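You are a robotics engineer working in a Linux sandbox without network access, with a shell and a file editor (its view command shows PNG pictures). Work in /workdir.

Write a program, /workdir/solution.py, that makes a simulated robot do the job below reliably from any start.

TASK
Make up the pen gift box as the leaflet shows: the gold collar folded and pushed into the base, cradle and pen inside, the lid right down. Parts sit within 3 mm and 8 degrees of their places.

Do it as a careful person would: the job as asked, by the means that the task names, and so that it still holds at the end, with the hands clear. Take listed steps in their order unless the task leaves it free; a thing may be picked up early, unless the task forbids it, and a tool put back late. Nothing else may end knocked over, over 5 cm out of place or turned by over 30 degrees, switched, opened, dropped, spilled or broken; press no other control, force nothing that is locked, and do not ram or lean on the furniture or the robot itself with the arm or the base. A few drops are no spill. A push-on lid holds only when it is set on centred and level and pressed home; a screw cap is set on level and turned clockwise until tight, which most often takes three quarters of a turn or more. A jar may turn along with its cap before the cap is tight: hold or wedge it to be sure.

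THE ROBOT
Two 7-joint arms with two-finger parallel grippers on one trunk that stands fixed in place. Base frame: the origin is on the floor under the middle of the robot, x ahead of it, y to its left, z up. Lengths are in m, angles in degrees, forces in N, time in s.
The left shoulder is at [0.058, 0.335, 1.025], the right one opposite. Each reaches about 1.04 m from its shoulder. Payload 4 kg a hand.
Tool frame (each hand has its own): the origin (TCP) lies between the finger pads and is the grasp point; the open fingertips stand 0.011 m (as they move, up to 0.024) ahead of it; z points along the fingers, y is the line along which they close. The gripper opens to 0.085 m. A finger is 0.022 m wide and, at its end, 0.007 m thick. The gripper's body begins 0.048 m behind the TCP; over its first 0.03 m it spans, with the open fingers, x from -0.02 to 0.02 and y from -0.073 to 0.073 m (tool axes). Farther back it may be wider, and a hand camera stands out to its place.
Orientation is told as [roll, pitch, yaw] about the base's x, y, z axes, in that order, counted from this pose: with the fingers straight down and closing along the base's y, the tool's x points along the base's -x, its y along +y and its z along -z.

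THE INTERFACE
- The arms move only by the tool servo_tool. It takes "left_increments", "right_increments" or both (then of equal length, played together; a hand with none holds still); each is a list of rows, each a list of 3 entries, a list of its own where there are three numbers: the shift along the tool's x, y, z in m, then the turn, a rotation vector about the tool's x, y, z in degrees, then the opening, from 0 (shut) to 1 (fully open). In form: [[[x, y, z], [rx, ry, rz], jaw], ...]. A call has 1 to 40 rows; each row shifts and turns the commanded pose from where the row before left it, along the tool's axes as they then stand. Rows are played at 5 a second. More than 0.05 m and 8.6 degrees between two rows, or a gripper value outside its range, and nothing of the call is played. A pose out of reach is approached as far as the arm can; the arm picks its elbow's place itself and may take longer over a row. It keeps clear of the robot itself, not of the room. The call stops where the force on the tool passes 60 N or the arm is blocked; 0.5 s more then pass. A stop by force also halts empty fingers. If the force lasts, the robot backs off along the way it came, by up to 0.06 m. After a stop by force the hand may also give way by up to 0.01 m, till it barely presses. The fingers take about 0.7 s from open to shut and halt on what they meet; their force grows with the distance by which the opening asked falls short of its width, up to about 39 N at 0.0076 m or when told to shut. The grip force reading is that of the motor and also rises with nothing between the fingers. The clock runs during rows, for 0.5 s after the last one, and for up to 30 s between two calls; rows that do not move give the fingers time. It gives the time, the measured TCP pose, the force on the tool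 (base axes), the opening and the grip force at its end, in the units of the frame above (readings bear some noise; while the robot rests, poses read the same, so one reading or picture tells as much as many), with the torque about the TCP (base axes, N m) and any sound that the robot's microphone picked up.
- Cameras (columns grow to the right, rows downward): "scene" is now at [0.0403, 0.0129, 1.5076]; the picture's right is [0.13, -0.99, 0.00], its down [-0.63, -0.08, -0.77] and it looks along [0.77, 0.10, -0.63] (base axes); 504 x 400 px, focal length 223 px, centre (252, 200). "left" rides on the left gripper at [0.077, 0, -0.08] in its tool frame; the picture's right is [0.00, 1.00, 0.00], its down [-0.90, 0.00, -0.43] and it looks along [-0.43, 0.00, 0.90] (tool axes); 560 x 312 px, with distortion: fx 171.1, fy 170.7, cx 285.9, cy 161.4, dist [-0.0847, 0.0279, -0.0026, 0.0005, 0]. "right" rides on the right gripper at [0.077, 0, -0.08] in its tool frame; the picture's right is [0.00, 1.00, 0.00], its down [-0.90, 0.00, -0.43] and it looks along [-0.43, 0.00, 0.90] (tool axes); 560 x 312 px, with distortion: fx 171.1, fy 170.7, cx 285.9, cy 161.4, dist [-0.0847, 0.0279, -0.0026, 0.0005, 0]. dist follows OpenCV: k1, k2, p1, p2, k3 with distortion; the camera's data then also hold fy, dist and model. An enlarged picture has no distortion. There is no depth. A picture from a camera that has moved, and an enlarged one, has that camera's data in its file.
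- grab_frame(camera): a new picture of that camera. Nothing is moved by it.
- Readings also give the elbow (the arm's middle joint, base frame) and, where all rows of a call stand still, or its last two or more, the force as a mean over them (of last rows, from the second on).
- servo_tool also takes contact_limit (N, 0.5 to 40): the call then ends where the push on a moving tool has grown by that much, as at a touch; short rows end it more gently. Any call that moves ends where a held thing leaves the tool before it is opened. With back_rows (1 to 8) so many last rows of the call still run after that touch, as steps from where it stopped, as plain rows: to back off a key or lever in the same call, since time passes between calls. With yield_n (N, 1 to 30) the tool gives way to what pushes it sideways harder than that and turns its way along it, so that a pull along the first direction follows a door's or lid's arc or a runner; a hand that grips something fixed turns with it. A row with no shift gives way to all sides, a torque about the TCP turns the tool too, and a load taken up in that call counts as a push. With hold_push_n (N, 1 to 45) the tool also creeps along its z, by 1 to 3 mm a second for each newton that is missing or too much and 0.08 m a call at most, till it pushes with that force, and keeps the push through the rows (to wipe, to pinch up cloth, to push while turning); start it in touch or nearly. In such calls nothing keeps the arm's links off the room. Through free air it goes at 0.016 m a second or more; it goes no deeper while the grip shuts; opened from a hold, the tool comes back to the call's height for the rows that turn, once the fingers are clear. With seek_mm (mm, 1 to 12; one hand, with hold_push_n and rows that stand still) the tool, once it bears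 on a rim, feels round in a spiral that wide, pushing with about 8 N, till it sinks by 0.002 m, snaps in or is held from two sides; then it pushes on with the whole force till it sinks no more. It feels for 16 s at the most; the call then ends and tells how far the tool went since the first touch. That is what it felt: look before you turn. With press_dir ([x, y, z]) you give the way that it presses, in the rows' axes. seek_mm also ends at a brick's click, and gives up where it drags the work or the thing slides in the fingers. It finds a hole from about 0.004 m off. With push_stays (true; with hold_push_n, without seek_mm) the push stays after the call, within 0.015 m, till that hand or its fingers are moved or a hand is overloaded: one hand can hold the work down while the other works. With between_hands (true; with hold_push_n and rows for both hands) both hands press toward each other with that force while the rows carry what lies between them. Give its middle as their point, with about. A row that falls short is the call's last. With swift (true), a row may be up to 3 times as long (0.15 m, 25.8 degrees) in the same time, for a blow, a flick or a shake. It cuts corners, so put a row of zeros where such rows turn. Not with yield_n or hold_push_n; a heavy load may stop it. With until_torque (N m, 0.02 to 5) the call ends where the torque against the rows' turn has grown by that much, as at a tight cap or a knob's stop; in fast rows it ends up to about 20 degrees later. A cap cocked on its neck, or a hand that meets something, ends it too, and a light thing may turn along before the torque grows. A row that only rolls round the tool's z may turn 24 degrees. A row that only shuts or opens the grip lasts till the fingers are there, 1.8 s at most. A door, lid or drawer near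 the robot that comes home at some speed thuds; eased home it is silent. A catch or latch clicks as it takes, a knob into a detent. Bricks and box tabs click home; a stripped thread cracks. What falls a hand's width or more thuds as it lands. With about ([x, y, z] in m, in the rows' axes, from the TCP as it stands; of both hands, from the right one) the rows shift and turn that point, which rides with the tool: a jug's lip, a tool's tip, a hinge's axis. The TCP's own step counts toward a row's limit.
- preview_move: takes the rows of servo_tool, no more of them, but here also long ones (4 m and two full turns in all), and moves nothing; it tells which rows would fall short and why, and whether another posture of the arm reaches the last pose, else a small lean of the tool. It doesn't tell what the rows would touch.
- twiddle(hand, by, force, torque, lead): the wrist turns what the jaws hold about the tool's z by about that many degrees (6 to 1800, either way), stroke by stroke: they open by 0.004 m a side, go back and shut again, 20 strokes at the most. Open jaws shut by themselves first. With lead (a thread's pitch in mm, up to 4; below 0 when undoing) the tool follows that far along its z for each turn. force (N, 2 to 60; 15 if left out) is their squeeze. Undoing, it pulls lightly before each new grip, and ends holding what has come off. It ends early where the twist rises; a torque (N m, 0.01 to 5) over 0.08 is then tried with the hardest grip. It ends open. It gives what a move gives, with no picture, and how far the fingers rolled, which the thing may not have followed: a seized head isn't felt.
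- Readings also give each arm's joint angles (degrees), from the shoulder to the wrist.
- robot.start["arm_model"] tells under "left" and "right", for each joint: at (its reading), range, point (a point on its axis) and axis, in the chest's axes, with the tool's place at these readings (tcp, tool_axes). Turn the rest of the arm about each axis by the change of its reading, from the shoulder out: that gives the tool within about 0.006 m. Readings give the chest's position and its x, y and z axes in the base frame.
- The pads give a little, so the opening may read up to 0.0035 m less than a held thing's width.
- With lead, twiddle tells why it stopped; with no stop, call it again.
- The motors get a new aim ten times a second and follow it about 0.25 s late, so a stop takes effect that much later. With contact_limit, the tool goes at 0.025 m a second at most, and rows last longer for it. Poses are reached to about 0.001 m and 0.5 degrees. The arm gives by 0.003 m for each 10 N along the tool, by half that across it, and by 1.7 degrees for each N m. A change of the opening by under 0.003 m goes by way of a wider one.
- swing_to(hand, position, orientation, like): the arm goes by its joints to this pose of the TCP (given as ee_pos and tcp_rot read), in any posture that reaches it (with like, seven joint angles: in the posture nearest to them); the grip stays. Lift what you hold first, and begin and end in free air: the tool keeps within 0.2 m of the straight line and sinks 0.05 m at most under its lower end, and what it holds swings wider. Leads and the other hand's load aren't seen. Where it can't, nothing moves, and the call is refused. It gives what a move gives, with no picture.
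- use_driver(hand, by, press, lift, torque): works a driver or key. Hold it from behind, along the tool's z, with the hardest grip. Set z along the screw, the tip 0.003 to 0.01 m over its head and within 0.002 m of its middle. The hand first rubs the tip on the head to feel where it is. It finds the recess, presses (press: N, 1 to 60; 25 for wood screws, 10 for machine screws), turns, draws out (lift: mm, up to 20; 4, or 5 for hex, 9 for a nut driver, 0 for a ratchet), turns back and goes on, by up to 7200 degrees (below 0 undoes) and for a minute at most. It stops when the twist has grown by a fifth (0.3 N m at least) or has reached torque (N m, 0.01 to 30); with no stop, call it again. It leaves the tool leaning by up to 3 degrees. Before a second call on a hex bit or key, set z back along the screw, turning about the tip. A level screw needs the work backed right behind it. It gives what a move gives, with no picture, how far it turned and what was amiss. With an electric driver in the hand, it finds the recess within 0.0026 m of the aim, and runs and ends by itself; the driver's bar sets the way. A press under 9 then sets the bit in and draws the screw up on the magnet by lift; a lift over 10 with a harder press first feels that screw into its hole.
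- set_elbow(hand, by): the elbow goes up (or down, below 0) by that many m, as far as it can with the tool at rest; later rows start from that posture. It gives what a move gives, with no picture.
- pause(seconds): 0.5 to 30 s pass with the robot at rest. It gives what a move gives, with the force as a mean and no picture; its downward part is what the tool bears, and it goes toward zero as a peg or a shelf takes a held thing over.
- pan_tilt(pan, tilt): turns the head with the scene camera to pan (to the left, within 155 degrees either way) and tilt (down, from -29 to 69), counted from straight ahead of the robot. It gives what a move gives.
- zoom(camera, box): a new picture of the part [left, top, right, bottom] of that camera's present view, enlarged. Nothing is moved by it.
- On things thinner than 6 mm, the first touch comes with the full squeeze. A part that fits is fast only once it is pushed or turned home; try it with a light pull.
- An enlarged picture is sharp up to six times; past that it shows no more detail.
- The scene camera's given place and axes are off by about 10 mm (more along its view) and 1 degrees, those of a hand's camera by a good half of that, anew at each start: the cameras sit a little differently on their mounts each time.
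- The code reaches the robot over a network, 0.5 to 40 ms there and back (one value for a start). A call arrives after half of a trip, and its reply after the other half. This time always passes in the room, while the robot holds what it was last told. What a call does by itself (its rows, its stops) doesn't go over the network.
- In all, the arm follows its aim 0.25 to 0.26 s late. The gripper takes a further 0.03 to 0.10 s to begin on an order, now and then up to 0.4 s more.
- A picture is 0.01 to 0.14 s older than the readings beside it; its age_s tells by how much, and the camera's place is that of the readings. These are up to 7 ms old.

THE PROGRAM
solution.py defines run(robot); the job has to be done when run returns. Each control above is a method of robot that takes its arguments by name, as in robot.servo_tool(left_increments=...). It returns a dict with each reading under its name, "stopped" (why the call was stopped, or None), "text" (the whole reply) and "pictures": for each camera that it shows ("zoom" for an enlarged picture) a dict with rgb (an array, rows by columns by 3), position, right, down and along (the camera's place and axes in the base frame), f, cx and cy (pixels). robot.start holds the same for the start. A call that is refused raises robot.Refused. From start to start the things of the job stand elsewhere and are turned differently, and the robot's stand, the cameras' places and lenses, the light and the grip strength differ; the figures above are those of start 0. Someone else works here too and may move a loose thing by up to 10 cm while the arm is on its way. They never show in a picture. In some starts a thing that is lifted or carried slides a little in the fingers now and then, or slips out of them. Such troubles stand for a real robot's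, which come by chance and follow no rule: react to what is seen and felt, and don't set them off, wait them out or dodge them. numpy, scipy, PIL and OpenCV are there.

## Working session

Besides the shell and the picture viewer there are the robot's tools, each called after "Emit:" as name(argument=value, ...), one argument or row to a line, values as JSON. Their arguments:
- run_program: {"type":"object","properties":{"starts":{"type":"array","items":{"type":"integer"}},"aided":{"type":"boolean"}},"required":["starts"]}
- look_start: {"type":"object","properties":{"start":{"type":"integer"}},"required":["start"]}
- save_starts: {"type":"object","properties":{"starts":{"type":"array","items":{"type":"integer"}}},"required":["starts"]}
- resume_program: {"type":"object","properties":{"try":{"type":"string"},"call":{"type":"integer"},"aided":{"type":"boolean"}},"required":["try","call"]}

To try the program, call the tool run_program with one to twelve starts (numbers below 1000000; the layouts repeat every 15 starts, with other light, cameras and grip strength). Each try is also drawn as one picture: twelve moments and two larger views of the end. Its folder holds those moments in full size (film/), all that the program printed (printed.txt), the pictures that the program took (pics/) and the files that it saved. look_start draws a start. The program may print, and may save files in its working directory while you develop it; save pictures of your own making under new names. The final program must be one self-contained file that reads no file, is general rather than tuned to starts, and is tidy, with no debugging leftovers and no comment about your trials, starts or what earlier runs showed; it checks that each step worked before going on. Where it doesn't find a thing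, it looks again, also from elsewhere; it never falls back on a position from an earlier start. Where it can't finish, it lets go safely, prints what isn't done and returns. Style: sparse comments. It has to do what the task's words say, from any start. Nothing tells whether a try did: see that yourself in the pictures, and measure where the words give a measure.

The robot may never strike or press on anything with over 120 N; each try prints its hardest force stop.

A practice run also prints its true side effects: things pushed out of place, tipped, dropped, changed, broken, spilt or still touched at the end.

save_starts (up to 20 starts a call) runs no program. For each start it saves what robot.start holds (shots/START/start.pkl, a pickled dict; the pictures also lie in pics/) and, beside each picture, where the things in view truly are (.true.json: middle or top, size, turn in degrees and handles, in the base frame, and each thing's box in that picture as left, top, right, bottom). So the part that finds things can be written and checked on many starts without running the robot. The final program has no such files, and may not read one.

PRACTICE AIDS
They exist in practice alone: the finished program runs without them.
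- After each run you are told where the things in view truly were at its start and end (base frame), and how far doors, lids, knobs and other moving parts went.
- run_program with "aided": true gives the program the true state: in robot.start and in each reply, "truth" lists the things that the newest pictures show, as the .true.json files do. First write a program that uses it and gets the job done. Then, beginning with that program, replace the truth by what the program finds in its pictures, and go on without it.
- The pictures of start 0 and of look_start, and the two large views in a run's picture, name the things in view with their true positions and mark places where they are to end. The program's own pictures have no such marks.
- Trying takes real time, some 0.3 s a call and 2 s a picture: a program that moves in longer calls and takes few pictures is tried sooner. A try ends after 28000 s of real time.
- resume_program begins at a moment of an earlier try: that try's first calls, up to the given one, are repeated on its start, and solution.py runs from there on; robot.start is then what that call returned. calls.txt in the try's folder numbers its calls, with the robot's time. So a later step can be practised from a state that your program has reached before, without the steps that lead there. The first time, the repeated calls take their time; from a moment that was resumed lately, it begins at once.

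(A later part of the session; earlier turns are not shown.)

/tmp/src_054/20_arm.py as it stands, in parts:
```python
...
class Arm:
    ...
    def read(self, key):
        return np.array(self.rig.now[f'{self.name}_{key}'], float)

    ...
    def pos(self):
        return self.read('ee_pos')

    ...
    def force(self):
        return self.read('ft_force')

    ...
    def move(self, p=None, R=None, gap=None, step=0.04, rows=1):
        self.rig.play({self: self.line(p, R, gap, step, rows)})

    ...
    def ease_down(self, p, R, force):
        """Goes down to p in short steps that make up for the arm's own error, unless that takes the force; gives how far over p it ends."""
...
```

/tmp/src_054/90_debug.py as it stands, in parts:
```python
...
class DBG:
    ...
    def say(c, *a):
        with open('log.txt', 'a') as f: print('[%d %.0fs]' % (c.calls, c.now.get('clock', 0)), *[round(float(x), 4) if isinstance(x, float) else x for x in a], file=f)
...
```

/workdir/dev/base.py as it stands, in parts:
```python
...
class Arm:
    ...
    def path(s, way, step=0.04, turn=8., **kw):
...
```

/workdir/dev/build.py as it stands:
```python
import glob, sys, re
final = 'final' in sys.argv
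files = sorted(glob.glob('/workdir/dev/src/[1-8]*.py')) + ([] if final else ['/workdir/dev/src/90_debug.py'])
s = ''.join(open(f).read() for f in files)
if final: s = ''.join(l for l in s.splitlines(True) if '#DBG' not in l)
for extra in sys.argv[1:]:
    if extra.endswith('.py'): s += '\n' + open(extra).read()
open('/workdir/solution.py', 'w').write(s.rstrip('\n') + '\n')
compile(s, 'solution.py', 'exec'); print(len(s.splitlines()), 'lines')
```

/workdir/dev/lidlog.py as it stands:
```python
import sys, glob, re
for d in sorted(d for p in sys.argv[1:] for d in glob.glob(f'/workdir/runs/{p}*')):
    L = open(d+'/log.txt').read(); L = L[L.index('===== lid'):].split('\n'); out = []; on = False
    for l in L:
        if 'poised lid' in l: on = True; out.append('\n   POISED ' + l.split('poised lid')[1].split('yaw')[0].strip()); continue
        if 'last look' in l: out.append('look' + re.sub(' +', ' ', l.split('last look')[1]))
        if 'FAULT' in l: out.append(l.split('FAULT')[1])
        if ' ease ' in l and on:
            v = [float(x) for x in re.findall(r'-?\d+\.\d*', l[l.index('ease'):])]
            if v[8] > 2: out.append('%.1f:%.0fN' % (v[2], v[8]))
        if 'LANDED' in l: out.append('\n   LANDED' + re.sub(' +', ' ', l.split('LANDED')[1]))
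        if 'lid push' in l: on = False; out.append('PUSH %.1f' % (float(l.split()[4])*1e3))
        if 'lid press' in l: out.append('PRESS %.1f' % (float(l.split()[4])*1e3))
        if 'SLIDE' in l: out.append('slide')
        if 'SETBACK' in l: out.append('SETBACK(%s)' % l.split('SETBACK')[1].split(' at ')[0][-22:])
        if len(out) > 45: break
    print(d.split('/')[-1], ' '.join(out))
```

```bash
cd /workdir; ls runs | tail -15; python3 dev/lidlog.py 057 | cut -c1-220
```

```text
056_start84
056_start85
056_start86
057_start87
057_start88
057_start89
057_start90
057_start91
057_start92
057_start93
057_start94
057_start95
057_start96
057_start97
057_start98
057_start87 
   POISED [ 2.  0. 45.] look [0.08 0.24 0.24] 3.6:3N 3.5:6N PUSH -0.2 PRESS -1.3
057_start88 slide 
   POISED [ 0.4 -1.4 47. ] look [-0. 0.28 0.18] 3.5:2N 3.4:5N PUSH 0.2 PRESS -0.9
057_start89 
   POISED [-0. -1. 46.] look [ 0.01 -0.04 -0.01] 3.7:4N PUSH 0.4 PRESS -1.0
057_start90 
   POISED [-0. -2. 46.] look [-0.14 -0.02 -0.36] 4.5:3N 4.6:4N 4.2:6N 4.3:7N 
   LANDED [ 1.14 0.39 11.32] [1. 1. 6.3] -32.852 
   POISED [-1. -1. 46.] look [ 0.05 -0.19 0.23] 3.3:4N 3.1:6N PUSH -0.6 PRESS -0.4
057_start91 
   POISED [ 0.  0. 47.] look [ 0.25 0.14 -0. ] 4.0:2N 4.0:8N 
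   LANDED [ 0.79 -0.87 11.03] [-0.3 0.4 6.8] 31.4967 
   POISED [-1.  1. 47.] look [-0.18 -0.12 -0.05] 4.4:4N 4.3:6N 4.2:9N 
   LANDED [ 0.53 -0.54 11.2 ] [-0.6 0.2 8. ] 33.7425 
   POISED [-1.  0. 47.] look [-0.44 0.15 0.25] 3.2:2N 3.0:5N PUSH -0.3 PRESS -1.1
057_start92 
   POISED [ 0.3 -1.  46. ] look [-0.32 -0.08 0.22] 4.5:3N 4.4:6N 4.4:10N 
   LANDED [ 0.51 0.55 11.31] [-2.9 0.1 8.2] 12.8027 
   POISED [ 0.5 -1.9 47. ] look [-0.24 0.11 0.09] 4.7:4N 4.6:6N 4.5:8N 
   LANDED [ 0.32 0.84 11.67] [-0.6 -1.3 6.7] 27.7199 
   POISED [ 0.3 -1.  46. ] look [ 0.01 -0.13 0.07] 3.9:2N PUSH -0.1 PRESS -0.6
057_start93 
   POISED [-1.  -0.2 46. ] look [-0.11 0.12 0.12] 4.5:5N 4.3:8N 
   LANDED [ 0.55 0.19 11.16] [-1.2 -1. 8.6] 24.3548 
   POISED [-1.  -0.2 46. ] look [-0.14 0.01 -0.01] 4.5:2N 4.3:5N 4.2:6N 4.1:10N 
   LANDED [ 0.44 0.57 11.12] [-0.8 -0.7 10.1] 26.161 
   POISED [-1.2  0.7 46. ] look [-0.33 -0.22 -0.39] 3.2:3N 3.0:4N 2.8:7N 
   LANDED [0.42 0.89 9.66] [0.2 0. 5.4] 2.4755 
   POISED [ 0.  0. 46.] look [-0.1 -0.08 -0.24] 3.4:2N 3.0:6N 2.9:7N 
   LANDED [0.45 0.13 9.65] [-1.2 -0.4 7.2] 4.5443 
   POISED [-0.2  1.  46. ] look [-0.19 -0.09 -0.1 ] PUSH -0.2 PRESS -0.4
057_start94 
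   POISED [ 0. -1. 45.] look [-0. -0.07 0.12] 3.9:3N 3.6:6N 3.5:7N 
   LANDED [ 0.49 0.37 10.55] [-0.5 -0.2 7.2] 14.9813 
   POISED [-0. -0. 46.] look [ 0.28 0.23 -0.01] 3.1:6N PUSH -0.4 PRESS -1.1
057_start95 
   POISED [-1.9 -0.5 46. ] look [ 0.3 -0.06 0. ] 4.0:3N 3.6:3N 3.7:7N 3.7:8N 3.6:9N 
   LANDED [ 0.81 1.04 10.52] [-1.8 -1.4 8.8] 1.4668 
   POISED [-0.7 -1.2 46. ] look [-0.18 -0. 0.18] 4.4:2N 4.2:5N 4.2:7N 4.2:9N 
   LANDED [ 0.19 0.18 11.12] [1.2 0.5 7.8] 22.0052 
   POISED [ 0.5 -1.9 47. ] look [-0.05 0.44 -0.17] 4.3:3N 4.3:4N 4.2:5N 4.2:6N 4.2:8N 
   LANDED [-0.16 0.41 11.1 ] [-0.7 0.8 8.6] 27.9942 
   POISED [-1.2  0.7 46. ] look [ 0.05 -0.11 0.18] 4.4:2N 4.5:4N 4.4:7N 4.3:8N 
   LANDED [ 0.28 0.68 11.29] [ 0.3 -0.5 8.1] -18.7468 
   POISED [-0.3  1.  47. ] look [0.41 0.02 0.14] 3.4:4N 3.3:6N 3.2:6N 3.0:7N PUSH 0.1 PRESS -0.7
057_start96 
   POISED [ 0. -0. 47.] look [0.49 0.64 0.11] 4.9:3N 4.9:5N 4.8:7N 4.7:8N 
   LANDED [ 0.51 -0.21 11.7 ] [ 0.3 -0.7 8.6] 0.6269 
   POISED [ 1.  0. 45.] look [-0.03 0.25 0.38] 4.1:2N 4.0:5N 3.9:6N 0.2:3N PUSH 0.2 PRESS -1.1
057_start97 
   POISED [-1. -0. 46.] look [-0.18 0.06 0.11] 4.7:2N 4.2:6N 4.0:7N 4.1:11N 
   LANDED [ 0.96 -0.03 11. ] [-0.9 -0.1 10.6] -26.9068 
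   POISED [-3. -1. 45.] look [0.1 0.05 0.21] 4.6:4N 4.2:4N 3.9:8N 
   LANDED [-0.64 -0.13 5.8 ] [ 0.6 -0.5 -2.1] -6.6993 SETBACK(ox is not where it was) SETBACK(ox is not where it was) SETBACK(ox is not where it was) SETBACK(ox is not where it was) SETBACK(ox is not where it was) SETBAC
057_start98 
   POISED [ 0. -1. 46.] look [-0.05 0.24 0.05] 3.2:6N PUSH -0.7 PRESS -0.4
```

```bash
cd /workdir; cp -r dev/src /tmp/src_057; python3 - <<'E'
import sys; sys.path.insert(0,'/workdir')
from dev.ed import F
with F('60') as f:
    f.rep("""            if arm.ease_down(p + Z * 0.007, R, force) < 0.0025:
                return p, R
            arm.move(rows=3)
            touch = (arm.pos + np.cross(Z, arm.read('torque')) / max(arm.force[2], 5.0) - box.p) @ box.R[:, 1]
            DBG.say('LANDED', (arm.pos - p) * 1e3, arm.force, touch * 1e3)  #DBG
            arm.move(np.r_""", """            if arm.ease_down(p + Z * 0.007, R, force) < 0.003:
                return p, R
            arm.move(rows=3)
            touch = (arm.pos + np.cross(Z, arm.read('torque')) / max(arm.force[2], 5.0) - box.p) @ box.R[:, 1]
            DBG.say('LANDED', (arm.pos - p) * 1e3, arm.force, touch * 1e3)  #DBG
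            arm.move(arm.p + Z * np.clip(arm.force[2] - 2, 0, 8) * 0.0005)
            DBG.say('relieved', (arm.pos - p) * 1e3, arm.force)  #DBG
            if arm.pos[2] - p[2] < 0.01:
                return p, R
            arm.move(np.r_""")
E
sed -i "s/        if 'lid push' in l:/        if 'relieved' in l: out.append('rel' + re.sub(' +', ' ', l.split('relieved')[1]))\n        if 'lid push' in l:/" dev/lidlog.py
cat > dev/plan.py <<'E'
PLAN = {0: [('lid', 0, 2, 0, 'stay')], 1: [('lid', 0, -2, 0, 'stay')], 2: [('lid', 2, 0, 0, 'stay')], 3: [('lid', 0, -2.3, 0, 'stay')], 4: [('lid', 2.3, 0, 0, 'stay')], 5: [('lid', -2.3, 0, 0, 'stay')],
        6: [('lid', 0, 0, 1.3, 'stay')], 7: [('lid', 2, 2, 0, 'stay')], 8: [('lid', -2, 2, 0, 'stay')], 9: [('lid', 0, 1.7, 0, 'stay')], 10: [('lid', 0, -1.7, 0, 'stay')], 11: [('lid', 2, -2, 0, 'stay')], 12: [('lid', 0, 2.5, 0, 'stay')], 13: [('lid', 0, 1, 1, 'stay')], 14: [('lid', -2, -2, 0, 'stay')]}
E
python3 dev/build.py dev/faults.py dev/plan.py
```

```text
1969 lines
```

Emit:
run_program(
  starts=[97,99,100,101,102,103,104,105,106,107,108,98],
  aided=true,
)

```text
start 97: the program ran to its end; ended at 587 s after 443 calls; force stops 0; side effects: none; picture: runs/058_start97/film.png
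truly, at the start (base frame, m): pen box base middle [0.783, 0.039, 0.752], turned -86.0 degrees; gold card collar middle [0.637, -0.064, 0.753], turned -80.0 degrees; velvet pen cradle middle [0.756, 0.229, 0.751], turned -119.0 degrees; lacquer pen middle [0.594, -0.321, 0.749], turned -17.0 degrees; pen box lid middle [0.843, -0.19, 0.75], turned -99.0 degrees; gold card collar left wall middle [0.62, 0.033, 0.753], turned to -0.0 degrees (shut 90.0, open 0.0); gold card collar right wall middle [0.655, -0.161, 0.753], turned to -0.0 degrees (shut 90.0, open 0.0); gold card collar front wall middle [0.596, -0.071, 0.753], turned to -0.0 degrees (shut 90.0, open 0.0); pen rest middle [0.634, -0.32, 0.745], turned -82.0 degrees; gold card collar back wall middle [0.679, -0.056, 0.753], turned to -0.0 degrees (shut 90.0, open 0.0)
truly, at the end (base frame, m): pen box base middle [0.581, 0.166, 0.752], turned -89.0 degrees; gold card collar middle [0.581, 0.167, 0.744], turned -89.0 degrees; velvet pen cradle middle [0.581, 0.166, 0.755], turned 90.0 degrees; lacquer pen middle [0.581, 0.166, 0.767], turned 90.0 degrees; pen box lid middle [0.581, 0.166, 0.774], turned 91.0 degrees; pen rest middle [0.634, -0.32, 0.745], turned -82.0 degrees; gold card collar left wall middle [0.58, 0.249, 0.76], turned to 90.2 degrees (shut 90.0, open 0.0); gold card collar front wall middle [0.556, 0.166, 0.76], turned to 88.6 degrees (shut 90.0, open 0.0); gold card collar back wall middle [0.607, 0.167, 0.76], turned to 89.3 degrees (shut 90.0, open 0.0)
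truly, parts that move: gold card collar left wall turns from 90 (shut) to 0 (open) degrees: -0 at the start, -4.2 to 97 on the way, 90.2 at the end; gold card collar right wall turns from 90 (shut) to 0 (open) degrees: -0 at the start, -4.4 to 89.1 on the way, 88 at the end; gold card collar front wall turns from 90 (shut) to 0 (open) degrees: -0 at the start, -0 to 89.9 on the way, 88.6 at the end; gold card collar back wall turns from 90 (shut) to 0 (open) degrees: -0 at the start, -0 to 89.9 on the way, 89.3 at the end
collar: stopped in row 9 (left hand): the held thing left the tool; the commanded pose is now the measured one
lid: stopped in row 9 (left hand): the held thing left the tool; the commanded pose is now the measured one
The gift box is made up.

start 99: the program ran to its end; ended at 513 s after 413 calls; force stops 0; side effects: none; picture: runs/058_start99/film.png
truly, at the start (base frame, m): pen box base middle [0.82, -0.001, 0.752], turned 59.0 degrees; gold card collar middle [0.665, 0.096, 0.753], turned -103.0 degrees; velvet pen cradle middle [0.786, 0.313, 0.751], turned 30.0 degrees; lacquer pen middle [0.609, -0.125, 0.75], turned -170.0 degrees; pen box lid middle [0.781, -0.239, 0.75], turned 72.0 degrees; gold card collar front wall middle [0.624, 0.106, 0.753], turned to -0.0 degrees (shut 90.0, open 0.0); gold card collar left wall middle [0.688, 0.192, 0.753], turned to -0.0 degrees (shut 90.0, open 0.0); pen rest middle [0.635, -0.108, 0.745], turned -91.0 degrees; gold card collar back wall middle [0.706, 0.086, 0.753], turned to -0.0 degrees (shut 90.0, open 0.0); gold card collar right wall middle [0.642, 0.0, 0.753], turned to -0.0 degrees (shut 90.0, open 0.0)
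truly, at the end (base frame, m): pen box base middle [0.573, -0.258, 0.752], turned 89.0 degrees; gold card collar middle [0.572, -0.258, 0.744], turned -91.0 degrees; velvet pen cradle middle [0.573, -0.258, 0.755], turned -91.0 degrees; lacquer pen middle [0.573, -0.258, 0.767], turned -91.0 degrees; pen box lid middle [0.573, -0.257, 0.774], turned 89.0 degrees; gold card collar right wall middle [0.572, -0.34, 0.76], turned to 90.3 degrees (shut 90.0, open 0.0); gold card collar front wall middle [0.547, -0.258, 0.76], turned to 89.6 degrees (shut 90.0, open 0.0); gold card collar back wall middle [0.598, -0.258, 0.76], turned to 88.3 degrees (shut 90.0, open 0.0); gold card collar left wall middle [0.573, -0.175, 0.76], turned to 87.9 degrees (shut 90.0, open 0.0)
truly, parts that move: gold card collar front wall turns from 90 (shut) to 0 (open) degrees: -0 at the start, -0 to 89.9 on the way, 89.6 at the end; gold card collar left wall turns from 90 (shut) to 0 (open) degrees: -0 at the start, -4.7 to 88.2 on the way, 87.9 at the end; gold card collar back wall turns from 90 (shut) to 0 (open) degrees: -0 at the start, -0.2 to 89.2 on the way, 88.3 at the end; gold card collar right wall turns from 90 (shut) to 0 (open) degrees: -0 at the start, -3.8 to 95.9 on the way, 90.3 at the end
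The gift box is made up.

start 100: the program ran to its end; ended at 536 s after 441 calls; force stops 0; side effects: none; picture: runs/058_start100/film.png
truly, at the start (base frame, m): pen box base middle [0.839, 0.035, 0.752], turned 93.0 degrees; gold card collar middle [0.667, 0.004, 0.753], turned -80.0 degrees; velvet pen cradle middle [0.628, 0.212, 0.751], turned 38.0 degrees; lacquer pen middle [0.608, -0.293, 0.746], turned -47.0 degrees; pen box lid middle [0.788, -0.258, 0.75], turned 150.0 degrees; gold card collar left wall middle [0.65, 0.101, 0.753], turned to -0.0 degrees (shut 90.0, open 0.0); pen rest middle [0.65, -0.2, 0.745], turned -90.0 degrees; gold card collar front wall middle [0.626, -0.004, 0.753], turned to -0.0 degrees (shut 90.0, open 0.0); gold card collar right wall middle [0.685, -0.093, 0.753], turned to -0.0 degrees (shut 90.0, open 0.0); gold card collar back wall middle [0.708, 0.011, 0.753], turned to -0.0 degrees (shut 90.0, open 0.0)
truly, at the end (base frame, m): pen box base middle [0.562, -0.122, 0.752], turned 91.0 degrees; gold card collar middle [0.562, -0.122, 0.744], turned -89.0 degrees; velvet pen cradle middle [0.563, -0.121, 0.755], turned -89.0 degrees; lacquer pen middle [0.563, -0.122, 0.767], turned 91.0 degrees; pen box lid middle [0.561, -0.122, 0.774], turned -89.0 degrees; gold card collar right wall middle [0.564, -0.204, 0.76], turned to 89.2 degrees (shut 90.0, open 0.0); pen rest middle [0.65, -0.2, 0.745], turned -90.0 degrees
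truly, parts that move: gold card collar left wall turns from 90 (shut) to 0 (open) degrees: -0 at the start, -3.6 to 99.3 on the way, 88.9 at the end; gold card collar front wall turns from 90 (shut) to 0 (open) degrees: -0 at the start, -0 to 88.9 on the way, 88.5 at the end; gold card collar right wall turns from 90 (shut) to 0 (open) degrees: -0 at the start, -4.6 to 89.2 on the way, 89.2 at the end; gold card collar back wall turns from 90 (shut) to 0 (open) degrees: -0 at the start, -0.8 to 90.4 on the way, 89.4 at the end
collar: stopped in row 3 (left hand): the held thing left the tool; the commanded pose is now the measured one
The gift box is made up.

start 101: the program ran to its end; ended at 542 s after 408 calls; force stops 0; side effects: none; picture: runs/058_start101/film.png
truly, at the start (base frame, m): pen box base middle [0.81, 0.165, 0.752], turned 12.0 degrees; gold card collar middle [0.626, 0.116, 0.753], turned -110.0 degrees; velvet pen cradle middle [0.741, 0.269, 0.751], turned -179.0 degrees; lacquer pen middle [0.623, -0.018, 0.746], turned 10.0 degrees; pen box lid middle [0.759, -0.014, 0.75], turned 76.0 degrees; gold card collar left wall middle [0.659, 0.209, 0.753], turned to -0.0 degrees (shut 90.0, open 0.0); pen rest middle [0.65, -0.15, 0.745], turned -90.0 degrees; gold card collar right wall middle [0.593, 0.023, 0.753], turned to -0.0 degrees (shut 90.0, open 0.0); gold card collar front wall middle [0.587, 0.13, 0.753], turned to -0.0 degrees (shut 90.0, open 0.0); gold card collar back wall middle [0.665, 0.102, 0.753], turned to -0.0 degrees (shut 90.0, open 0.0)
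truly, at the end (base frame, m): pen box base middle [0.602, -0.254, 0.752], turned -75.0 degrees; gold card collar middle [0.602, -0.253, 0.744], turned -75.0 degrees; velvet pen cradle middle [0.603, -0.254, 0.755], turned 104.0 degrees; lacquer pen middle [0.603, -0.253, 0.767], turned 104.0 degrees; pen box lid middle [0.603, -0.254, 0.774], turned 105.0 degrees; gold card collar right wall middle [0.624, -0.333, 0.76], turned to 87.8 degrees (shut 90.0, open 0.0); gold card collar front wall middle [0.578, -0.26, 0.76], turned to 89.2 degrees (shut 90.0, open 0.0); gold card collar back wall middle [0.627, -0.247, 0.76], turned to 88.8 degrees (shut 90.0, open 0.0); gold card collar left wall middle [0.581, -0.174, 0.76], turned to 90.5 degrees (shut 90.0, open 0.0)
truly, parts that move: gold card collar left wall turns from 90 (shut) to 0 (open) degrees: -0 at the start, -4.7 to 91.4 on the way, 90.5 at the end; gold card collar right wall turns from 90 (shut) to 0 (open) degrees: -0 at the start, -3.7 to 96.9 on the way, 87.8 at the end; gold card collar front wall turns from 90 (shut) to 0 (open) degrees: -0 at the start, -0 to 89.3 on the way, 89.2 at the end; gold card collar back wall turns from 90 (shut) to 0 (open) degrees: -0 at the start, -1 to 90.2 on the way, 88.8 at the end
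The gift box is made up.

start 102: the program ran to its end; ended at 541 s after 436 calls; force stops 0; side effects: none; picture: runs/058_start102/film.png
truly, at the start (base frame, m): pen box base middle [0.816, -0.023, 0.752], turned 159.0 degrees; gold card collar middle [0.604, 0.068, 0.753], turned -83.0 degrees; velvet pen cradle middle [0.82, 0.154, 0.751], turned -38.0 degrees; lacquer pen middle [0.592, -0.17, 0.749], turned 154.0 degrees; pen box lid middle [0.758, -0.244, 0.75], turned -67.0 degrees; gold card collar left wall middle [0.592, 0.166, 0.753], turned to -0.0 degrees (shut 90.0, open 0.0); pen rest middle [0.629, -0.181, 0.745], turned -102.0 degrees; gold card collar front wall middle [0.563, 0.063, 0.753], turned to -0.0 degrees (shut 90.0, open 0.0); gold card collar back wall middle [0.646, 0.073, 0.753], turned to -0.0 degrees (shut 90.0, open 0.0); gold card collar right wall middle [0.616, -0.03, 0.753], turned to -0.0 degrees (shut 90.0, open 0.0)
truly, at the end (base frame, m): pen box base middle [0.699, -0.028, 0.752], turned 90.0 degrees; gold card collar middle [0.699, -0.027, 0.744], turned -90.0 degrees; velvet pen cradle middle [0.7, -0.027, 0.755], turned -90.0 degrees; lacquer pen middle [0.7, -0.028, 0.767], turned 90.0 degrees; pen box lid middle [0.699, -0.028, 0.774], turned 90.0 degrees; pen rest middle [0.629, -0.181, 0.745], turned -102.0 degrees
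truly, parts that move: gold card collar left wall turns from 90 (shut) to 0 (open) degrees: -0 at the start, -4.3 to 96.3 on the way, 91.9 at the end; gold card collar front wall turns from 90 (shut) to 0 (open) degrees: -0 at the start, -0 to 90 on the way, 88.4 at the end; gold card collar back wall turns from 90 (shut) to 0 (open) degrees: -0 at the start, -0.1 to 89.8 on the way, 89.5 at the end; gold card collar right wall turns from 90 (shut) to 0 (open) degrees: -0 at the start, -4.7 to 88.9 on the way, 86.9 at the end
The gift box is made up.

start 103: the program ran to its end; ended at 519 s after 397 calls; force stops 0; side effects: none; picture: runs/058_start103/film.png
truly, at the start (base frame, m): pen box base middle [0.833, 0.131, 0.752], turned -118.0 degrees; gold card collar middle [0.613, 0.1, 0.753], turned -70.0 degrees; velvet pen cradle middle [0.68, 0.367, 0.751], turned 81.0 degrees; lacquer pen middle [0.578, -0.132, 0.746], turned -141.0 degrees; pen box lid middle [0.784, -0.208, 0.75], turned -95.0 degrees; gold card collar left wall middle [0.579, 0.192, 0.753], turned to -0.0 degrees (shut 90.0, open 0.0); gold card collar front wall middle [0.574, 0.085, 0.753], turned to -0.0 degrees (shut 90.0, open 0.0); gold card collar back wall middle [0.652, 0.114, 0.753], turned to -0.0 degrees (shut 90.0, open 0.0); pen rest middle [0.65, -0.15, 0.745], turned -90.0 degrees; gold card collar right wall middle [0.648, 0.007, 0.753], turned to -0.0 degrees (shut 90.0, open 0.0)
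truly, at the end (base frame, m): pen box base middle [0.577, -0.288, 0.752], turned -75.0 degrees; gold card collar middle [0.577, -0.288, 0.744], turned -75.0 degrees; velvet pen cradle middle [0.577, -0.289, 0.755], turned -75.0 degrees; lacquer pen middle [0.577, -0.288, 0.767], turned -75.0 degrees; pen box lid middle [0.576, -0.287, 0.774], turned -75.0 degrees; gold card collar right wall middle [0.598, -0.367, 0.76], turned to 91.4 degrees (shut 90.0, open 0.0); gold card collar front wall middle [0.552, -0.295, 0.76], turned to 88.6 degrees (shut 90.0, open 0.0); gold card collar back wall middle [0.601, -0.282, 0.76], turned to 89.3 degrees (shut 90.0, open 0.0); gold card collar left wall middle [0.555, -0.208, 0.76], turned to 87.2 degrees (shut 90.0, open 0.0)
truly, parts that move: gold card collar left wall turns from 90 (shut) to 0 (open) degrees: -0 at the start, -4.2 to 95.6 on the way, 87.2 at the end; gold card collar front wall turns from 90 (shut) to 0 (open) degrees: -0 at the start, -0 to 89.7 on the way, 88.6 at the end; gold card collar back wall turns from 90 (shut) to 0 (open) degrees: -0 at the start, -0 to 90 on the way, 89.3 at the end; gold card collar right wall turns from 90 (shut) to 0 (open) degrees: -0 at the start, -4.6 to 92.2 on the way, 91.4 at the end
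The gift box is made up.

start 104: the program ran to its end; ended at 544 s after 428 calls; force stops 0; side effects: none; picture: runs/058_start104/film.png
truly, at the start (base frame, m): pen box base middle [0.801, -0.074, 0.752], turned 57.0 degrees; gold card collar middle [0.603, -0.003, 0.753], turned -103.0 degrees; velvet pen cradle middle [0.758, 0.21, 0.751], turned 52.0 degrees; lacquer pen middle [0.592, -0.154, 0.746], turned 13.0 degrees; pen box lid middle [0.872, -0.271, 0.75], turned 23.0 degrees; gold card collar left wall middle [0.625, 0.093, 0.753], turned to -0.0 degrees (shut 90.0, open 0.0); gold card collar front wall middle [0.562, 0.006, 0.753], turned to -0.0 degrees (shut 90.0, open 0.0); gold card collar back wall middle [0.643, -0.013, 0.753], turned to -0.0 degrees (shut 90.0, open 0.0); gold card collar right wall middle [0.58, -0.1, 0.753], turned to -0.0 degrees (shut 90.0, open 0.0); pen rest middle [0.65, -0.25, 0.745], turned -90.0 degrees
truly, at the end (base frame, m): pen box base middle [0.585, 0.242, 0.752], turned 91.0 degrees; gold card collar middle [0.585, 0.243, 0.744], turned -89.0 degrees; velvet pen cradle middle [0.585, 0.242, 0.755], turned -89.0 degrees; lacquer pen middle [0.585, 0.243, 0.767], turned -89.0 degrees; pen box lid middle [0.585, 0.242, 0.774], turned 91.0 degrees; gold card collar left wall middle [0.584, 0.325, 0.76], turned to 89.7 degrees (shut 90.0, open 0.0); gold card collar front wall middle [0.56, 0.242, 0.76], turned to 89.1 degrees (shut 90.0, open 0.0); gold card collar back wall middle [0.611, 0.243, 0.76], turned to 88.9 degrees (shut 90.0, open 0.0); pen rest middle [0.65, -0.25, 0.745], turned -90.0 degrees; gold card collar right wall middle [0.586, 0.16, 0.76], turned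 to 88.5 degrees (shut 90.0, open 0.0)
truly, parts that move: gold card collar left wall turns from 90 (shut) to 0 (open) degrees: -0 at the start, -4.4 to 90.3 on the way, 89.7 at the end; gold card collar front wall turns from 90 (shut) to 0 (open) degrees: -0 at the start, -0 to 90.2 on the way, 89.1 at the end; gold card collar back wall turns from 90 (shut) to 0 (open) degrees: -0 at the start, -0.2 to 89.2 on the way, 88.9 at the end; gold card collar right wall turns from 90 (shut) to 0 (open) degrees: -0 at the start, -3.6 to 101.2 on the way, 88.5 at the end
The gift box is made up.

start 105: the program ran to its end; ended at 485 s after 380 calls; force stops 0; side effects: none; picture: runs/058_start105/film.png
truly, at the start (base frame, m): pen box base middle [0.802, 0.118, 0.752], turned 177.0 degrees; gold card collar middle [0.627, 0.102, 0.753], turned -102.0 degrees; velvet pen cradle middle [0.744, 0.383, 0.751], turned 143.0 degrees; lacquer pen middle [0.565, -0.086, 0.746], turned 129.0 degrees; pen box lid middle [0.849, -0.25, 0.75], turned 36.0 degrees; gold card collar front wall middle [0.586, 0.111, 0.753], turned to -0.0 degrees (shut 90.0, open 0.0); gold card collar left wall middle [0.648, 0.198, 0.753], turned to -0.0 degrees (shut 90.0, open 0.0); gold card collar right wall middle [0.605, 0.006, 0.753], turned to -0.0 degrees (shut 90.0, open 0.0); gold card collar back wall middle [0.668, 0.093, 0.753], turned to -0.0 degrees (shut 90.0, open 0.0); pen rest middle [0.65, -0.2, 0.745], turned -90.0 degrees
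truly, at the end (base frame, m): pen box base middle [0.564, -0.254, 0.752], turned 90.0 degrees; gold card collar middle [0.564, -0.254, 0.744], turned -90.0 degrees; velvet pen cradle middle [0.565, -0.255, 0.755], turned 90.0 degrees; lacquer pen middle [0.565, -0.254, 0.767], turned -90.0 degrees; pen box lid middle [0.564, -0.254, 0.774], turned 90.0 degrees; gold card collar right wall middle [0.563, -0.337, 0.76], turned to 90.0 degrees (shut 90.0, open 0.0); gold card collar front wall middle [0.538, -0.254, 0.76], turned to 89.6 degrees (shut 90.0, open 0.0); gold card collar back wall middle [0.589, -0.254, 0.76], turned to 88.4 degrees (shut 90.0, open 0.0); gold card collar left wall middle [0.564, -0.171, 0.76], turned to 88.1 degrees (shut 90.0, open 0.0); pen rest middle [0.65, -0.2, 0.745], turned -90.0 degrees
truly, parts that move: gold card collar front wall turns from 90 (shut) to 0 (open) degrees: -0 at the start, -0 to 89.8 on the way, 89.6 at the end; gold card collar left wall turns from 90 (shut) to 0 (open) degrees: -0 at the start, -4.8 to 88.9 on the way, 88.1 at the end; gold card collar right wall turns from 90 (shut) to 0 (open) degrees: -0 at the start, -3.7 to 97.3 on the way, 90 at the end; gold card collar back wall turns from 90 (shut) to 0 (open) degrees: -0 at the start, -0.4 to 89.9 on the way, 88.4 at the end
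The gift box is made up.

start 106: the program ran to its end; ended at 506 s after 407 calls; force stops 0; side effects: none; picture: runs/058_start106/film.png
truly, at the start (base frame, m): pen box base middle [0.817, 0.106, 0.752], turned 122.0 degrees; gold card collar middle [0.658, 0.16, 0.753], turned -80.0 degrees; velvet pen cradle middle [0.771, 0.315, 0.751], turned -175.0 degrees; lacquer pen middle [0.764, -0.237, 0.746], turned -12.0 degrees; pen box lid middle [0.715, -0.032, 0.75], turned 177.0 degrees; gold card collar left wall middle [0.641, 0.258, 0.753], turned to -0.0 degrees (shut 90.0, open 0.0); gold card collar front wall middle [0.617, 0.153, 0.753], turned to -0.0 degrees (shut 90.0, open 0.0); pen rest middle [0.65, -0.2, 0.745], turned -90.0 degrees; gold card collar back wall middle [0.699, 0.168, 0.753], turned to -0.0 degrees (shut 90.0, open 0.0); gold card collar right wall middle [0.675, 0.063, 0.753], turned to -0.0 degrees (shut 90.0, open 0.0)
truly, at the end (base frame, m): pen box base middle [0.586, -0.089, 0.752], turned 91.0 degrees; gold card collar middle [0.586, -0.09, 0.744], turned -89.0 degrees; velvet pen cradle middle [0.587, -0.09, 0.755], turned 90.0 degrees; lacquer pen middle [0.587, -0.09, 0.767], turned 90.0 degrees; pen box lid middle [0.587, -0.089, 0.774], turned 91.0 degrees; gold card collar right wall middle [0.587, -0.172, 0.76], turned to 90.8 degrees (shut 90.0, open 0.0); pen rest middle [0.65, -0.2, 0.745], turned -90.0 degrees
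truly, parts that move: gold card collar left wall turns from 90 (shut) to 0 (open) degrees: -0 at the start, -3.7 to 94.8 on the way, 87.5 at the end; gold card collar front wall turns from 90 (shut) to 0 (open) degrees: -0 at the start, -0 to 91 on the way, 89.9 at the end; gold card collar back wall turns from 90 (shut) to 0 (open) degrees: -0 at the start, -1.1 to 89.3 on the way, 88.1 at the end; gold card collar right wall turns from 90 (shut) to 0 (open) degrees: -0 at the start, -4.8 to 92.2 on the way, 90.8 at the end
The gift box is made up.

start 107: the program ran to its end; ended at 582 s after 470 calls; force stops 0; side effects: none; picture: runs/058_start107/film.png
truly, at the start (base frame, m): pen box base middle [0.856, 0.149, 0.752], turned 171.0 degrees; gold card collar middle [0.664, 0.11, 0.753], turned -88.0 degrees; velvet pen cradle middle [0.762, 0.315, 0.751], turned -126.0 degrees; lacquer pen middle [0.657, -0.12, 0.746], turned -118.0 degrees; pen box lid middle [0.848, -0.008, 0.75], turned 45.0 degrees; gold card collar left wall middle [0.661, 0.209, 0.753], turned to -0.0 degrees (shut 90.0, open 0.0); gold card collar front wall middle [0.623, 0.109, 0.753], turned to -0.0 degrees (shut 90.0, open 0.0); gold card collar back wall middle [0.706, 0.112, 0.753], turned to -0.0 degrees (shut 90.0, open 0.0); gold card collar right wall middle [0.668, 0.012, 0.753], turned to -0.0 degrees (shut 90.0, open 0.0); pen rest middle [0.7, -0.15, 0.745], turned -90.0 degrees
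truly, at the end (base frame, m): pen box base middle [0.601, 0.0, 0.752], turned 90.0 degrees; gold card collar middle [0.601, 0.001, 0.744], turned -90.0 degrees; velvet pen cradle middle [0.602, 0.0, 0.755], turned 90.0 degrees; lacquer pen middle [0.602, 0.0, 0.767], turned -90.0 degrees; pen box lid middle [0.601, 0.0, 0.774], turned 90.0 degrees
truly, parts that move: gold card collar left wall turns from 90 (shut) to 0 (open) degrees: -0 at the start, -4 to 96.5 on the way, 90.5 at the end; gold card collar front wall turns from 90 (shut) to 0 (open) degrees: -0 at the start, -0 to 89.5 on the way, 89.4 at the end; gold card collar back wall turns from 90 (shut) to 0 (open) degrees: -0 at the start, -0.7 to 89 on the way, 88.6 at the end; gold card collar right wall turns from 90 (shut) to 0 (open) degrees: -0 at the start, -4.4 to 87.9 on the way, 87.8 at the end
The gift box is made up.

start 108: the program ran to its end; ended at 477 s after 374 calls; force stops 0; side effects: none; picture: runs/058_start108/film.png
truly, at the start (base frame, m): pen box base middle [0.832, 0.013, 0.752], turned 120.0 degrees; gold card collar middle [0.684, -0.04, 0.753], turned -106.0 degrees; velvet pen cradle middle [0.768, 0.297, 0.751], turned 122.0 degrees; lacquer pen middle [0.568, -0.2, 0.751], turned -85.0 degrees; pen box lid middle [0.787, -0.297, 0.75], turned 130.0 degrees; pen rest middle [0.568, -0.2, 0.745], turned -85.0 degrees; gold card collar right wall middle [0.656, -0.135, 0.753], turned to -0.0 degrees (shut 90.0, open 0.0); gold card collar left wall middle [0.711, 0.055, 0.753], turned to -0.0 degrees (shut 90.0, open 0.0); gold card collar front wall middle [0.644, -0.028, 0.753], turned to -0.0 degrees (shut 90.0, open 0.0); gold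 card collar back wall middle [0.724, -0.052, 0.753], turned to -0.0 degrees (shut 90.0, open 0.0)
truly, at the end (base frame, m): pen box base middle [0.594, 0.074, 0.752], turned 74.0 degrees; gold card collar middle [0.594, 0.075, 0.744], turned -106.0 degrees; velvet pen cradle middle [0.594, 0.074, 0.755], turned 75.0 degrees; lacquer pen middle [0.594, 0.074, 0.767], turned -105.0 degrees; pen box lid middle [0.594, 0.074, 0.774], turned -106.0 degrees; pen rest middle [0.569, -0.2, 0.745], turned -86.0 degrees
truly, parts that move: gold card collar right wall turns from 90 (shut) to 0 (open) degrees: -0 at the start, -4.3 to 96.6 on the way, 86.8 at the end; gold card collar left wall turns from 90 (shut) to 0 (open) degrees: -0 at the start, -4.5 to 92.3 on the way, 92 at the end; gold card collar front wall turns from 90 (shut) to 0 (open) degrees: -0 at the start, -0 to 91 on the way, 89.6 at the end; gold card collar back wall turns from 90 (shut) to 0 (open) degrees: -0 at the start, -0.7 to 88.9 on the way, 88.4 at the end
The gift box is made up.

start 98: the program ran to its end; ended at 541 s after 433 calls; force stops 0; side effects: none; picture: runs/058_start98/film.png
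truly, at the start (base frame, m): pen box base middle [0.752, -0.098, 0.752], turned -95.0 degrees; gold card collar middle [0.636, -0.107, 0.753], turned -99.0 degrees; velvet pen cradle middle [0.67, 0.209, 0.751], turned -86.0 degrees; lacquer pen middle [0.71, -0.32, 0.746], turned 76.0 degrees; pen box lid middle [0.821, -0.39, 0.75], turned 94.0 degrees; gold card collar left wall middle [0.651, -0.009, 0.753], turned to -0.0 degrees (shut 90.0, open 0.0); gold card collar front wall middle [0.595, -0.101, 0.753], turned to -0.0 degrees (shut 90.0, open 0.0); gold card collar right wall middle [0.621, -0.205, 0.753], turned to -0.0 degrees (shut 90.0, open 0.0); pen rest middle [0.65, -0.3, 0.745], turned -90.0 degrees; gold card collar back wall middle [0.677, -0.113, 0.753], turned to -0.0 degrees (shut 90.0, open 0.0)
truly, at the end (base frame, m): pen box base middle [0.582, 0.105, 0.752], turned -90.0 degrees; gold card collar middle [0.581, 0.105, 0.744], turned -90.0 degrees; velvet pen cradle middle [0.581, 0.104, 0.755], turned -90.0 degrees; lacquer pen middle [0.581, 0.104, 0.767], turned 90.0 degrees; pen box lid middle [0.582, 0.105, 0.774], turned -90.0 degrees; pen rest middle [0.65, -0.3, 0.745], turned -90.0 degrees; gold card collar left wall middle [0.581, 0.187, 0.76], turned to 89.4 degrees (shut 90.0, open 0.0)
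truly, parts that move: gold card collar left wall turns from 90 (shut) to 0 (open) degrees: -0 at the start, -4.5 to 89.5 on the way, 89.4 at the end; gold card collar front wall turns from 90 (shut) to 0 (open) degrees: -0 at the start, -0 to 89.7 on the way, 89.5 at the end; gold card collar right wall turns from 90 (shut) to 0 (open) degrees: -0 at the start, -4.1 to 96 on the way, 88.9 at the end; gold card collar back wall turns from 90 (shut) to 0 (open) degrees: -0 at the start, -1.2 to 88.7 on the way, 88.5 at the end
The gift box is made up.
```

```bash
cd /workdir; python3 dev/lidlog.py 058 | cut -c1-200
```

```text
058_start100 
   POISED [-1.  0. 47.] look [-0.19 0.17 0.01] 4.4:7N 4.3:8N 
   LANDED [ 0.33 0.88 11.31] [-0.1 -1. 8.8] 25.8416 rel [-0.07 0.78 11.51] [1.6 0.5 4.1] 
   POISED [-0. -1. 46.] look [-0.05 0.22 0.42] 4.8:3N 4.7:5N 4.5:9N 
   LANDED [ 0.3 0.27 11.48] [-0.1 0.4 9.2] 26.766 rel [-0.2 -0.03 11.58] [0.4 1.8 4.3] 
   POISED [-2.  1. 46.] look [-0.1 0.29 -0.12] 4.2:4N 4.0:5N 3.8:7N 
   LANDED [ 0.67 0.6 10.83] [-0.8 -1.2 7.4] 24.8592 rel [ 0.37 0.5 11.03] [-0.5 1.1 3.7] 
   POISED [-1.  0. 47.] look [-0.15 -0.22 0.24] 3.9:3N 3.7:7N 3.5:8N 
   LANDED [-0.17 -0.32 5.02] [-0.7 0. -1. ] 5.5144 rel [ 0.03 -0.32 5.32] [-0.5 -0.8 -1.1] PUSH 0.4 PRESS -1.8
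058_start101 
   POISED [-1.   0.3 46. ] look [-0.29 0.13 0.05] 4.4:6N 4.3:10N 
   LANDED [ 0.34 0.27 11.31] [-0.5 -1.5 9.9] -5.0413 rel [ 0.44 0.37 11.51] [-0.8 -0.9 4.9] 
   POISED [ 0.3  1.  46. ] look [-0.08 -0.19 0.22] 4.1:3N 3.7:5N 3.5:8N 
   LANDED [-0.74 0.09 4.9 ] [ 0.7 0.7 -1.4] 0.6218 rel [-0.54 0.09 5.3 ] [ 0.2 0.5 -1. ] PUSH 0.2 PRESS -1.3
058_start102 
   POISED [-0.  0. 45.] look [-0.18 0.32 0.06] 4.9:3N 4.9:4N 4.8:6N 4.5:7N 4.3:9N 
   LANDED [ 0.54 0.6 11.16] [-0.2 -0.4 7.5] -35.7804 rel [ 0.24 0.6 11.46] [0.9 0. 6.2] 
   POISED [ 2. -1. 46.] look [ 0.12 -0.21 -0.15] 4.7:2N 4.5:4N 4.3:5N 4.2:8N 
   LANDED [ 0.89 0.59 11.15] [-0.9 -1. 9. ] -27.5622 rel [ 0.09 0.59 11.45] [1.3 0.1 4.2] 
   POISED [ 3.  1. 46.] look [ 0.25 -0.24 -0.19] 3.3:3N 3.1:5N PUSH 0.1 PRESS -0.6
058_start103 
   POISED [ 1.2  0.7 46. ] look [ 0.13 0.3 -0.22] 4.2:3N 4.1:5N 3.9:9N 
   LANDED [ 1.18 0.34 10.82] [-0.3 0.2 8.3] -13.2423 rel [ 1.18 0.44 11.12] [-1.4 0.2 3.8] 
   POISED [ 2.2  0.4 47. ] look [ 0.28 -0.04 -0.15] 3.4:3N 3.1:6N PUSH -0.1 PRESS -0.4
058_start104 
   POISED [-0. -0. 46.] look [-0.07 0.04 -0.18] 5.0:3N 4.9:6N 4.8:6N 4.5:8N 
   LANDED [ 0.75 0.44 11.53] [-0.6 -1.7 7.7] 19.1913 rel [ 0.85 0.54 11.63] [-1.7 -2. 5.4] 
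   POISED [-1.  0. 46.] look [-0.24 0.25 0.3 ] 4.9:4N 4.9:5N 4.1:5N 4.1:6N 4.1:8N 
   LANDED [ 0.49 1.06 11. ] [-0.7 0.5 7.3] 12.9607 rel [ 0.59 0.56 11.3 ] [0. 0.6 4.3] 
   POISED [-1.  0. 46.] look [ 0.23 -0.26 0.33] 3.9:2N 3.4:4N PUSH -0.5 PRESS -1.0
058_start105 
   POISED [ 1. -1. 47.] look [ 0.13 0.07 -0.04] 4.2:5N 3.8:9N 
   LANDED [ 1.22 0.2 10.81] [-0.5 0.3 8.3] -32.133 rel [ 0.62 0.1 11.31] [0.5 1.1 3.5] 
   POISED [ 0. -1. 47.] look [-0.15 -0.24 0.1 ] 4.6:4N 4.0:6N 3.9:11N 
   LANDED [ 1.45 0.15 10.81] [-1.1 -0.3 10.1] -25.3577 rel [-0.45 -0.35 8.41] [-1.1 -0.2 -0.6] PUSH 0.2 PRESS -0.4
058_start106 
   POISED [-1.  0. 47.] look [-0.13 -0.08 0.06] 4.5:4N 4.4:5N 4.3:6N 4.2:8N 
   LANDED [ 0.21 -0.46 11.22] [0.1 0.1 8.4] 31.0961 rel [ 0.01 -0.46 11.42] [-1. 0.1 4.5] 
   POISED [-2.  0. 46.] look [0.03 0.34 0.12] 4.5:2N 4.3:4N 4.4:7N 4.2:9N 
   LANDED [ 1.44 -0.86 11.21] [-1.1 1. 8.6] 31.3597 rel [ 0.44 -1.26 11.51] [-0.5 0.4 6.8] 
   POISED [-2.  1. 47.] look [ 0.27 -0.12 0.42] 3.3:3N 3.0:4N PUSH 0.1 PRESS -1.5
058_start107 
   POISED [ 0.  0. 47.] look [0.02 0.22 0.09] 4.3:3N 4.0:4N 3.8:7N 
   LANDED [ 0.31 0.33 10.77] [-1.1 -0.2 9.5] 18.193 rel [ 0.31 0.33 10.87] [ 0.2 -0.5 2.5] 
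   POISED [ 0.  0. 47.] look [0.2 0.12 0.39] 4.3:3N 4.2:5N 4.1:10N 
   LANDED [ 0.64 0.15 11.01] [-0.9 -1.2 9.1] 16.1904 rel [ 0.84 0.35 11.21] [0.9 0. 2.7] 
   POISED [-1. -1. 47.] look [-0.41 0.26 0.05] 4.6:3N 4.3:6N 4.2:8N 
   LANDED [ 0.53 0.22 11.1 ] [ 0. -1.7 7.1] 10.3393 rel [ 0.53 0.12 11.2 ] [0.7 0.4 4.8] 
   POISED [-1. -1. 45.] look [-0.06 0.14 0.15] 3.8:2N 3.5:5N PUSH -0.5 PRESS -1.2
058_start108 
   POISED [ 1.   0.3 46. ] look [-0.03 0.08 -0.41] 4.6:4N 4.6:7N 4.4:9N 
   LANDED [ 0.63 0.31 11.36] [-1.3 -0.1 10.2] 26.4975 rel [ 0.53 0.31 11.66] [-0.1 0.2 4.1] 
   POISED [ 1.   0.3 47. ] look [-0.05 -0.18 -0.47] 2.8:4N PUSH 0.1 PRESS -1.1
058_start97 
   POISED [ 0. -0. 46.] look [ 0.26 -0.18 -0.17] 4.5:4N 4.4:8N 
   LANDED [ 0.52 -0.52 11.37] [-1.4 0.2 6.6] 10.6865 rel [ 0.42 -0.22 11.47] [0.5 0.1 3.4] slide SETBACK(s now the measured one) 
   POISED [-0.  0. 46.] look [ 0.17 0.17 -0.08] 3.6:4N 3.4:7N 
   LANDED [-0.77 0.71 5.86] [ 0. -0.2 -0.1] 6.7049 rel [-0.47 0.71 5.96] [ 0.1 0. -0.7] 4.7:2N PUSH -0.0 PRESS -0.2
058_start98 
   POISED [ 0.  1. 46.] look [-0.01 0.21 0.16] 4.9:4N 4.8:6N 4.7:9N 
   LANDED [ 0.67 -0.55 11.72] [-1.1 0.4 8.7] -3.2487 rel [ 0.57 -0.45 11.92] [ 0.3 -0.6 4.4] 
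   POISED [-0.  0. 47.] look [0.23 0.09 0.06] 3.4:3N 3.1:5N PUSH -0.5 PRESS -1.3
058_start99 
   POISED [ 1.  0. 46.] look [-0.06 -0.29 -0.04] 4.3:3N 4.2:6N 4.0:10N 
   LANDED [ 1.08 0.24 11.02] [-0.7 -0.9 9.9] -28.1246 rel [ 0.78 -0.16 11.42] [1.4 0.9 4.5] 
   POISED [ 1.  2. 47.] look [-0.36 0.34 -0.22] 4.2:2N 4.0:5N 3.9:8N 
   LANDED [ 0.8 -0.29 10.8 ] [-1.2 0.7 8. ] -32.0565 rel [ 0.8 -0.29 11.1 ] [-0.8 -0.6 5. ] 
   POISED [-0.  1. 46.] look [ 0.11 -0.04 0.11] 4.3:2N 4.1:5N 3.9:8N 
   LANDED [0.24 0.81 6.56] [ 1. 0. -0.7] 0.1381 rel [0.24 0.81 6.66] [-0.6 -0.3 -1.2] PUSH -0.2 PRESS -0.7
```

View /workdir/runs/058_start107/film.png

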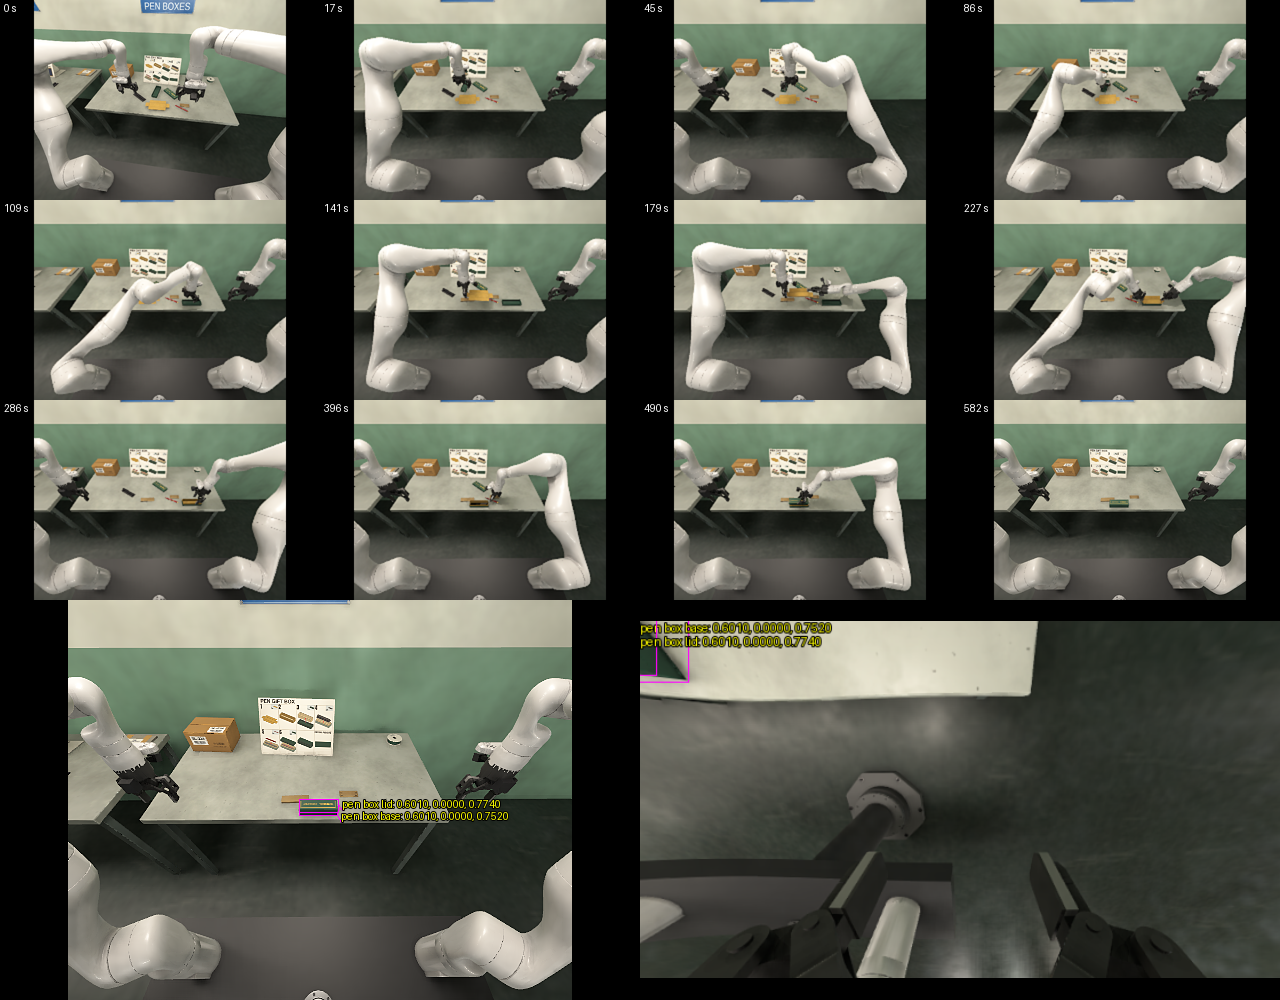

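```bash
cd /workdir; ls pics | head -30; ls dev; ls runs | head -20; ls runs/001*/pics 2>/dev/null | head -30
```

```text
base.py
build.py
collect.py
data.py
e1.py
e2.py
e3.py
e4.py
e5.py
e6.py
e7.py
e8.py
e9.py
ed.py
faults.py
feas.py
kin.py
layouts.py
lib.py
lidlog.py
lidstat.py
model.py
o.py
plan.py
r2.py
r2s.py
r3.py
refit.py
show.py
src
src_v1
src_v2
sum.py
t1.py
t2.py
t3.py
t4.py
x1.py
x2.py
x20.py
x3.py
x4.py
x5.py
x6.py
x7.py
002_start0
003_start0
004_start0
005_start0
006_start0
007_start0
008_start1
009_start1
010_start1
011_start1
012_start0
012_start12
012_start2
012_start3
012_start5
012_start6
012_start7
012_start9
013_start1
014_start1
```

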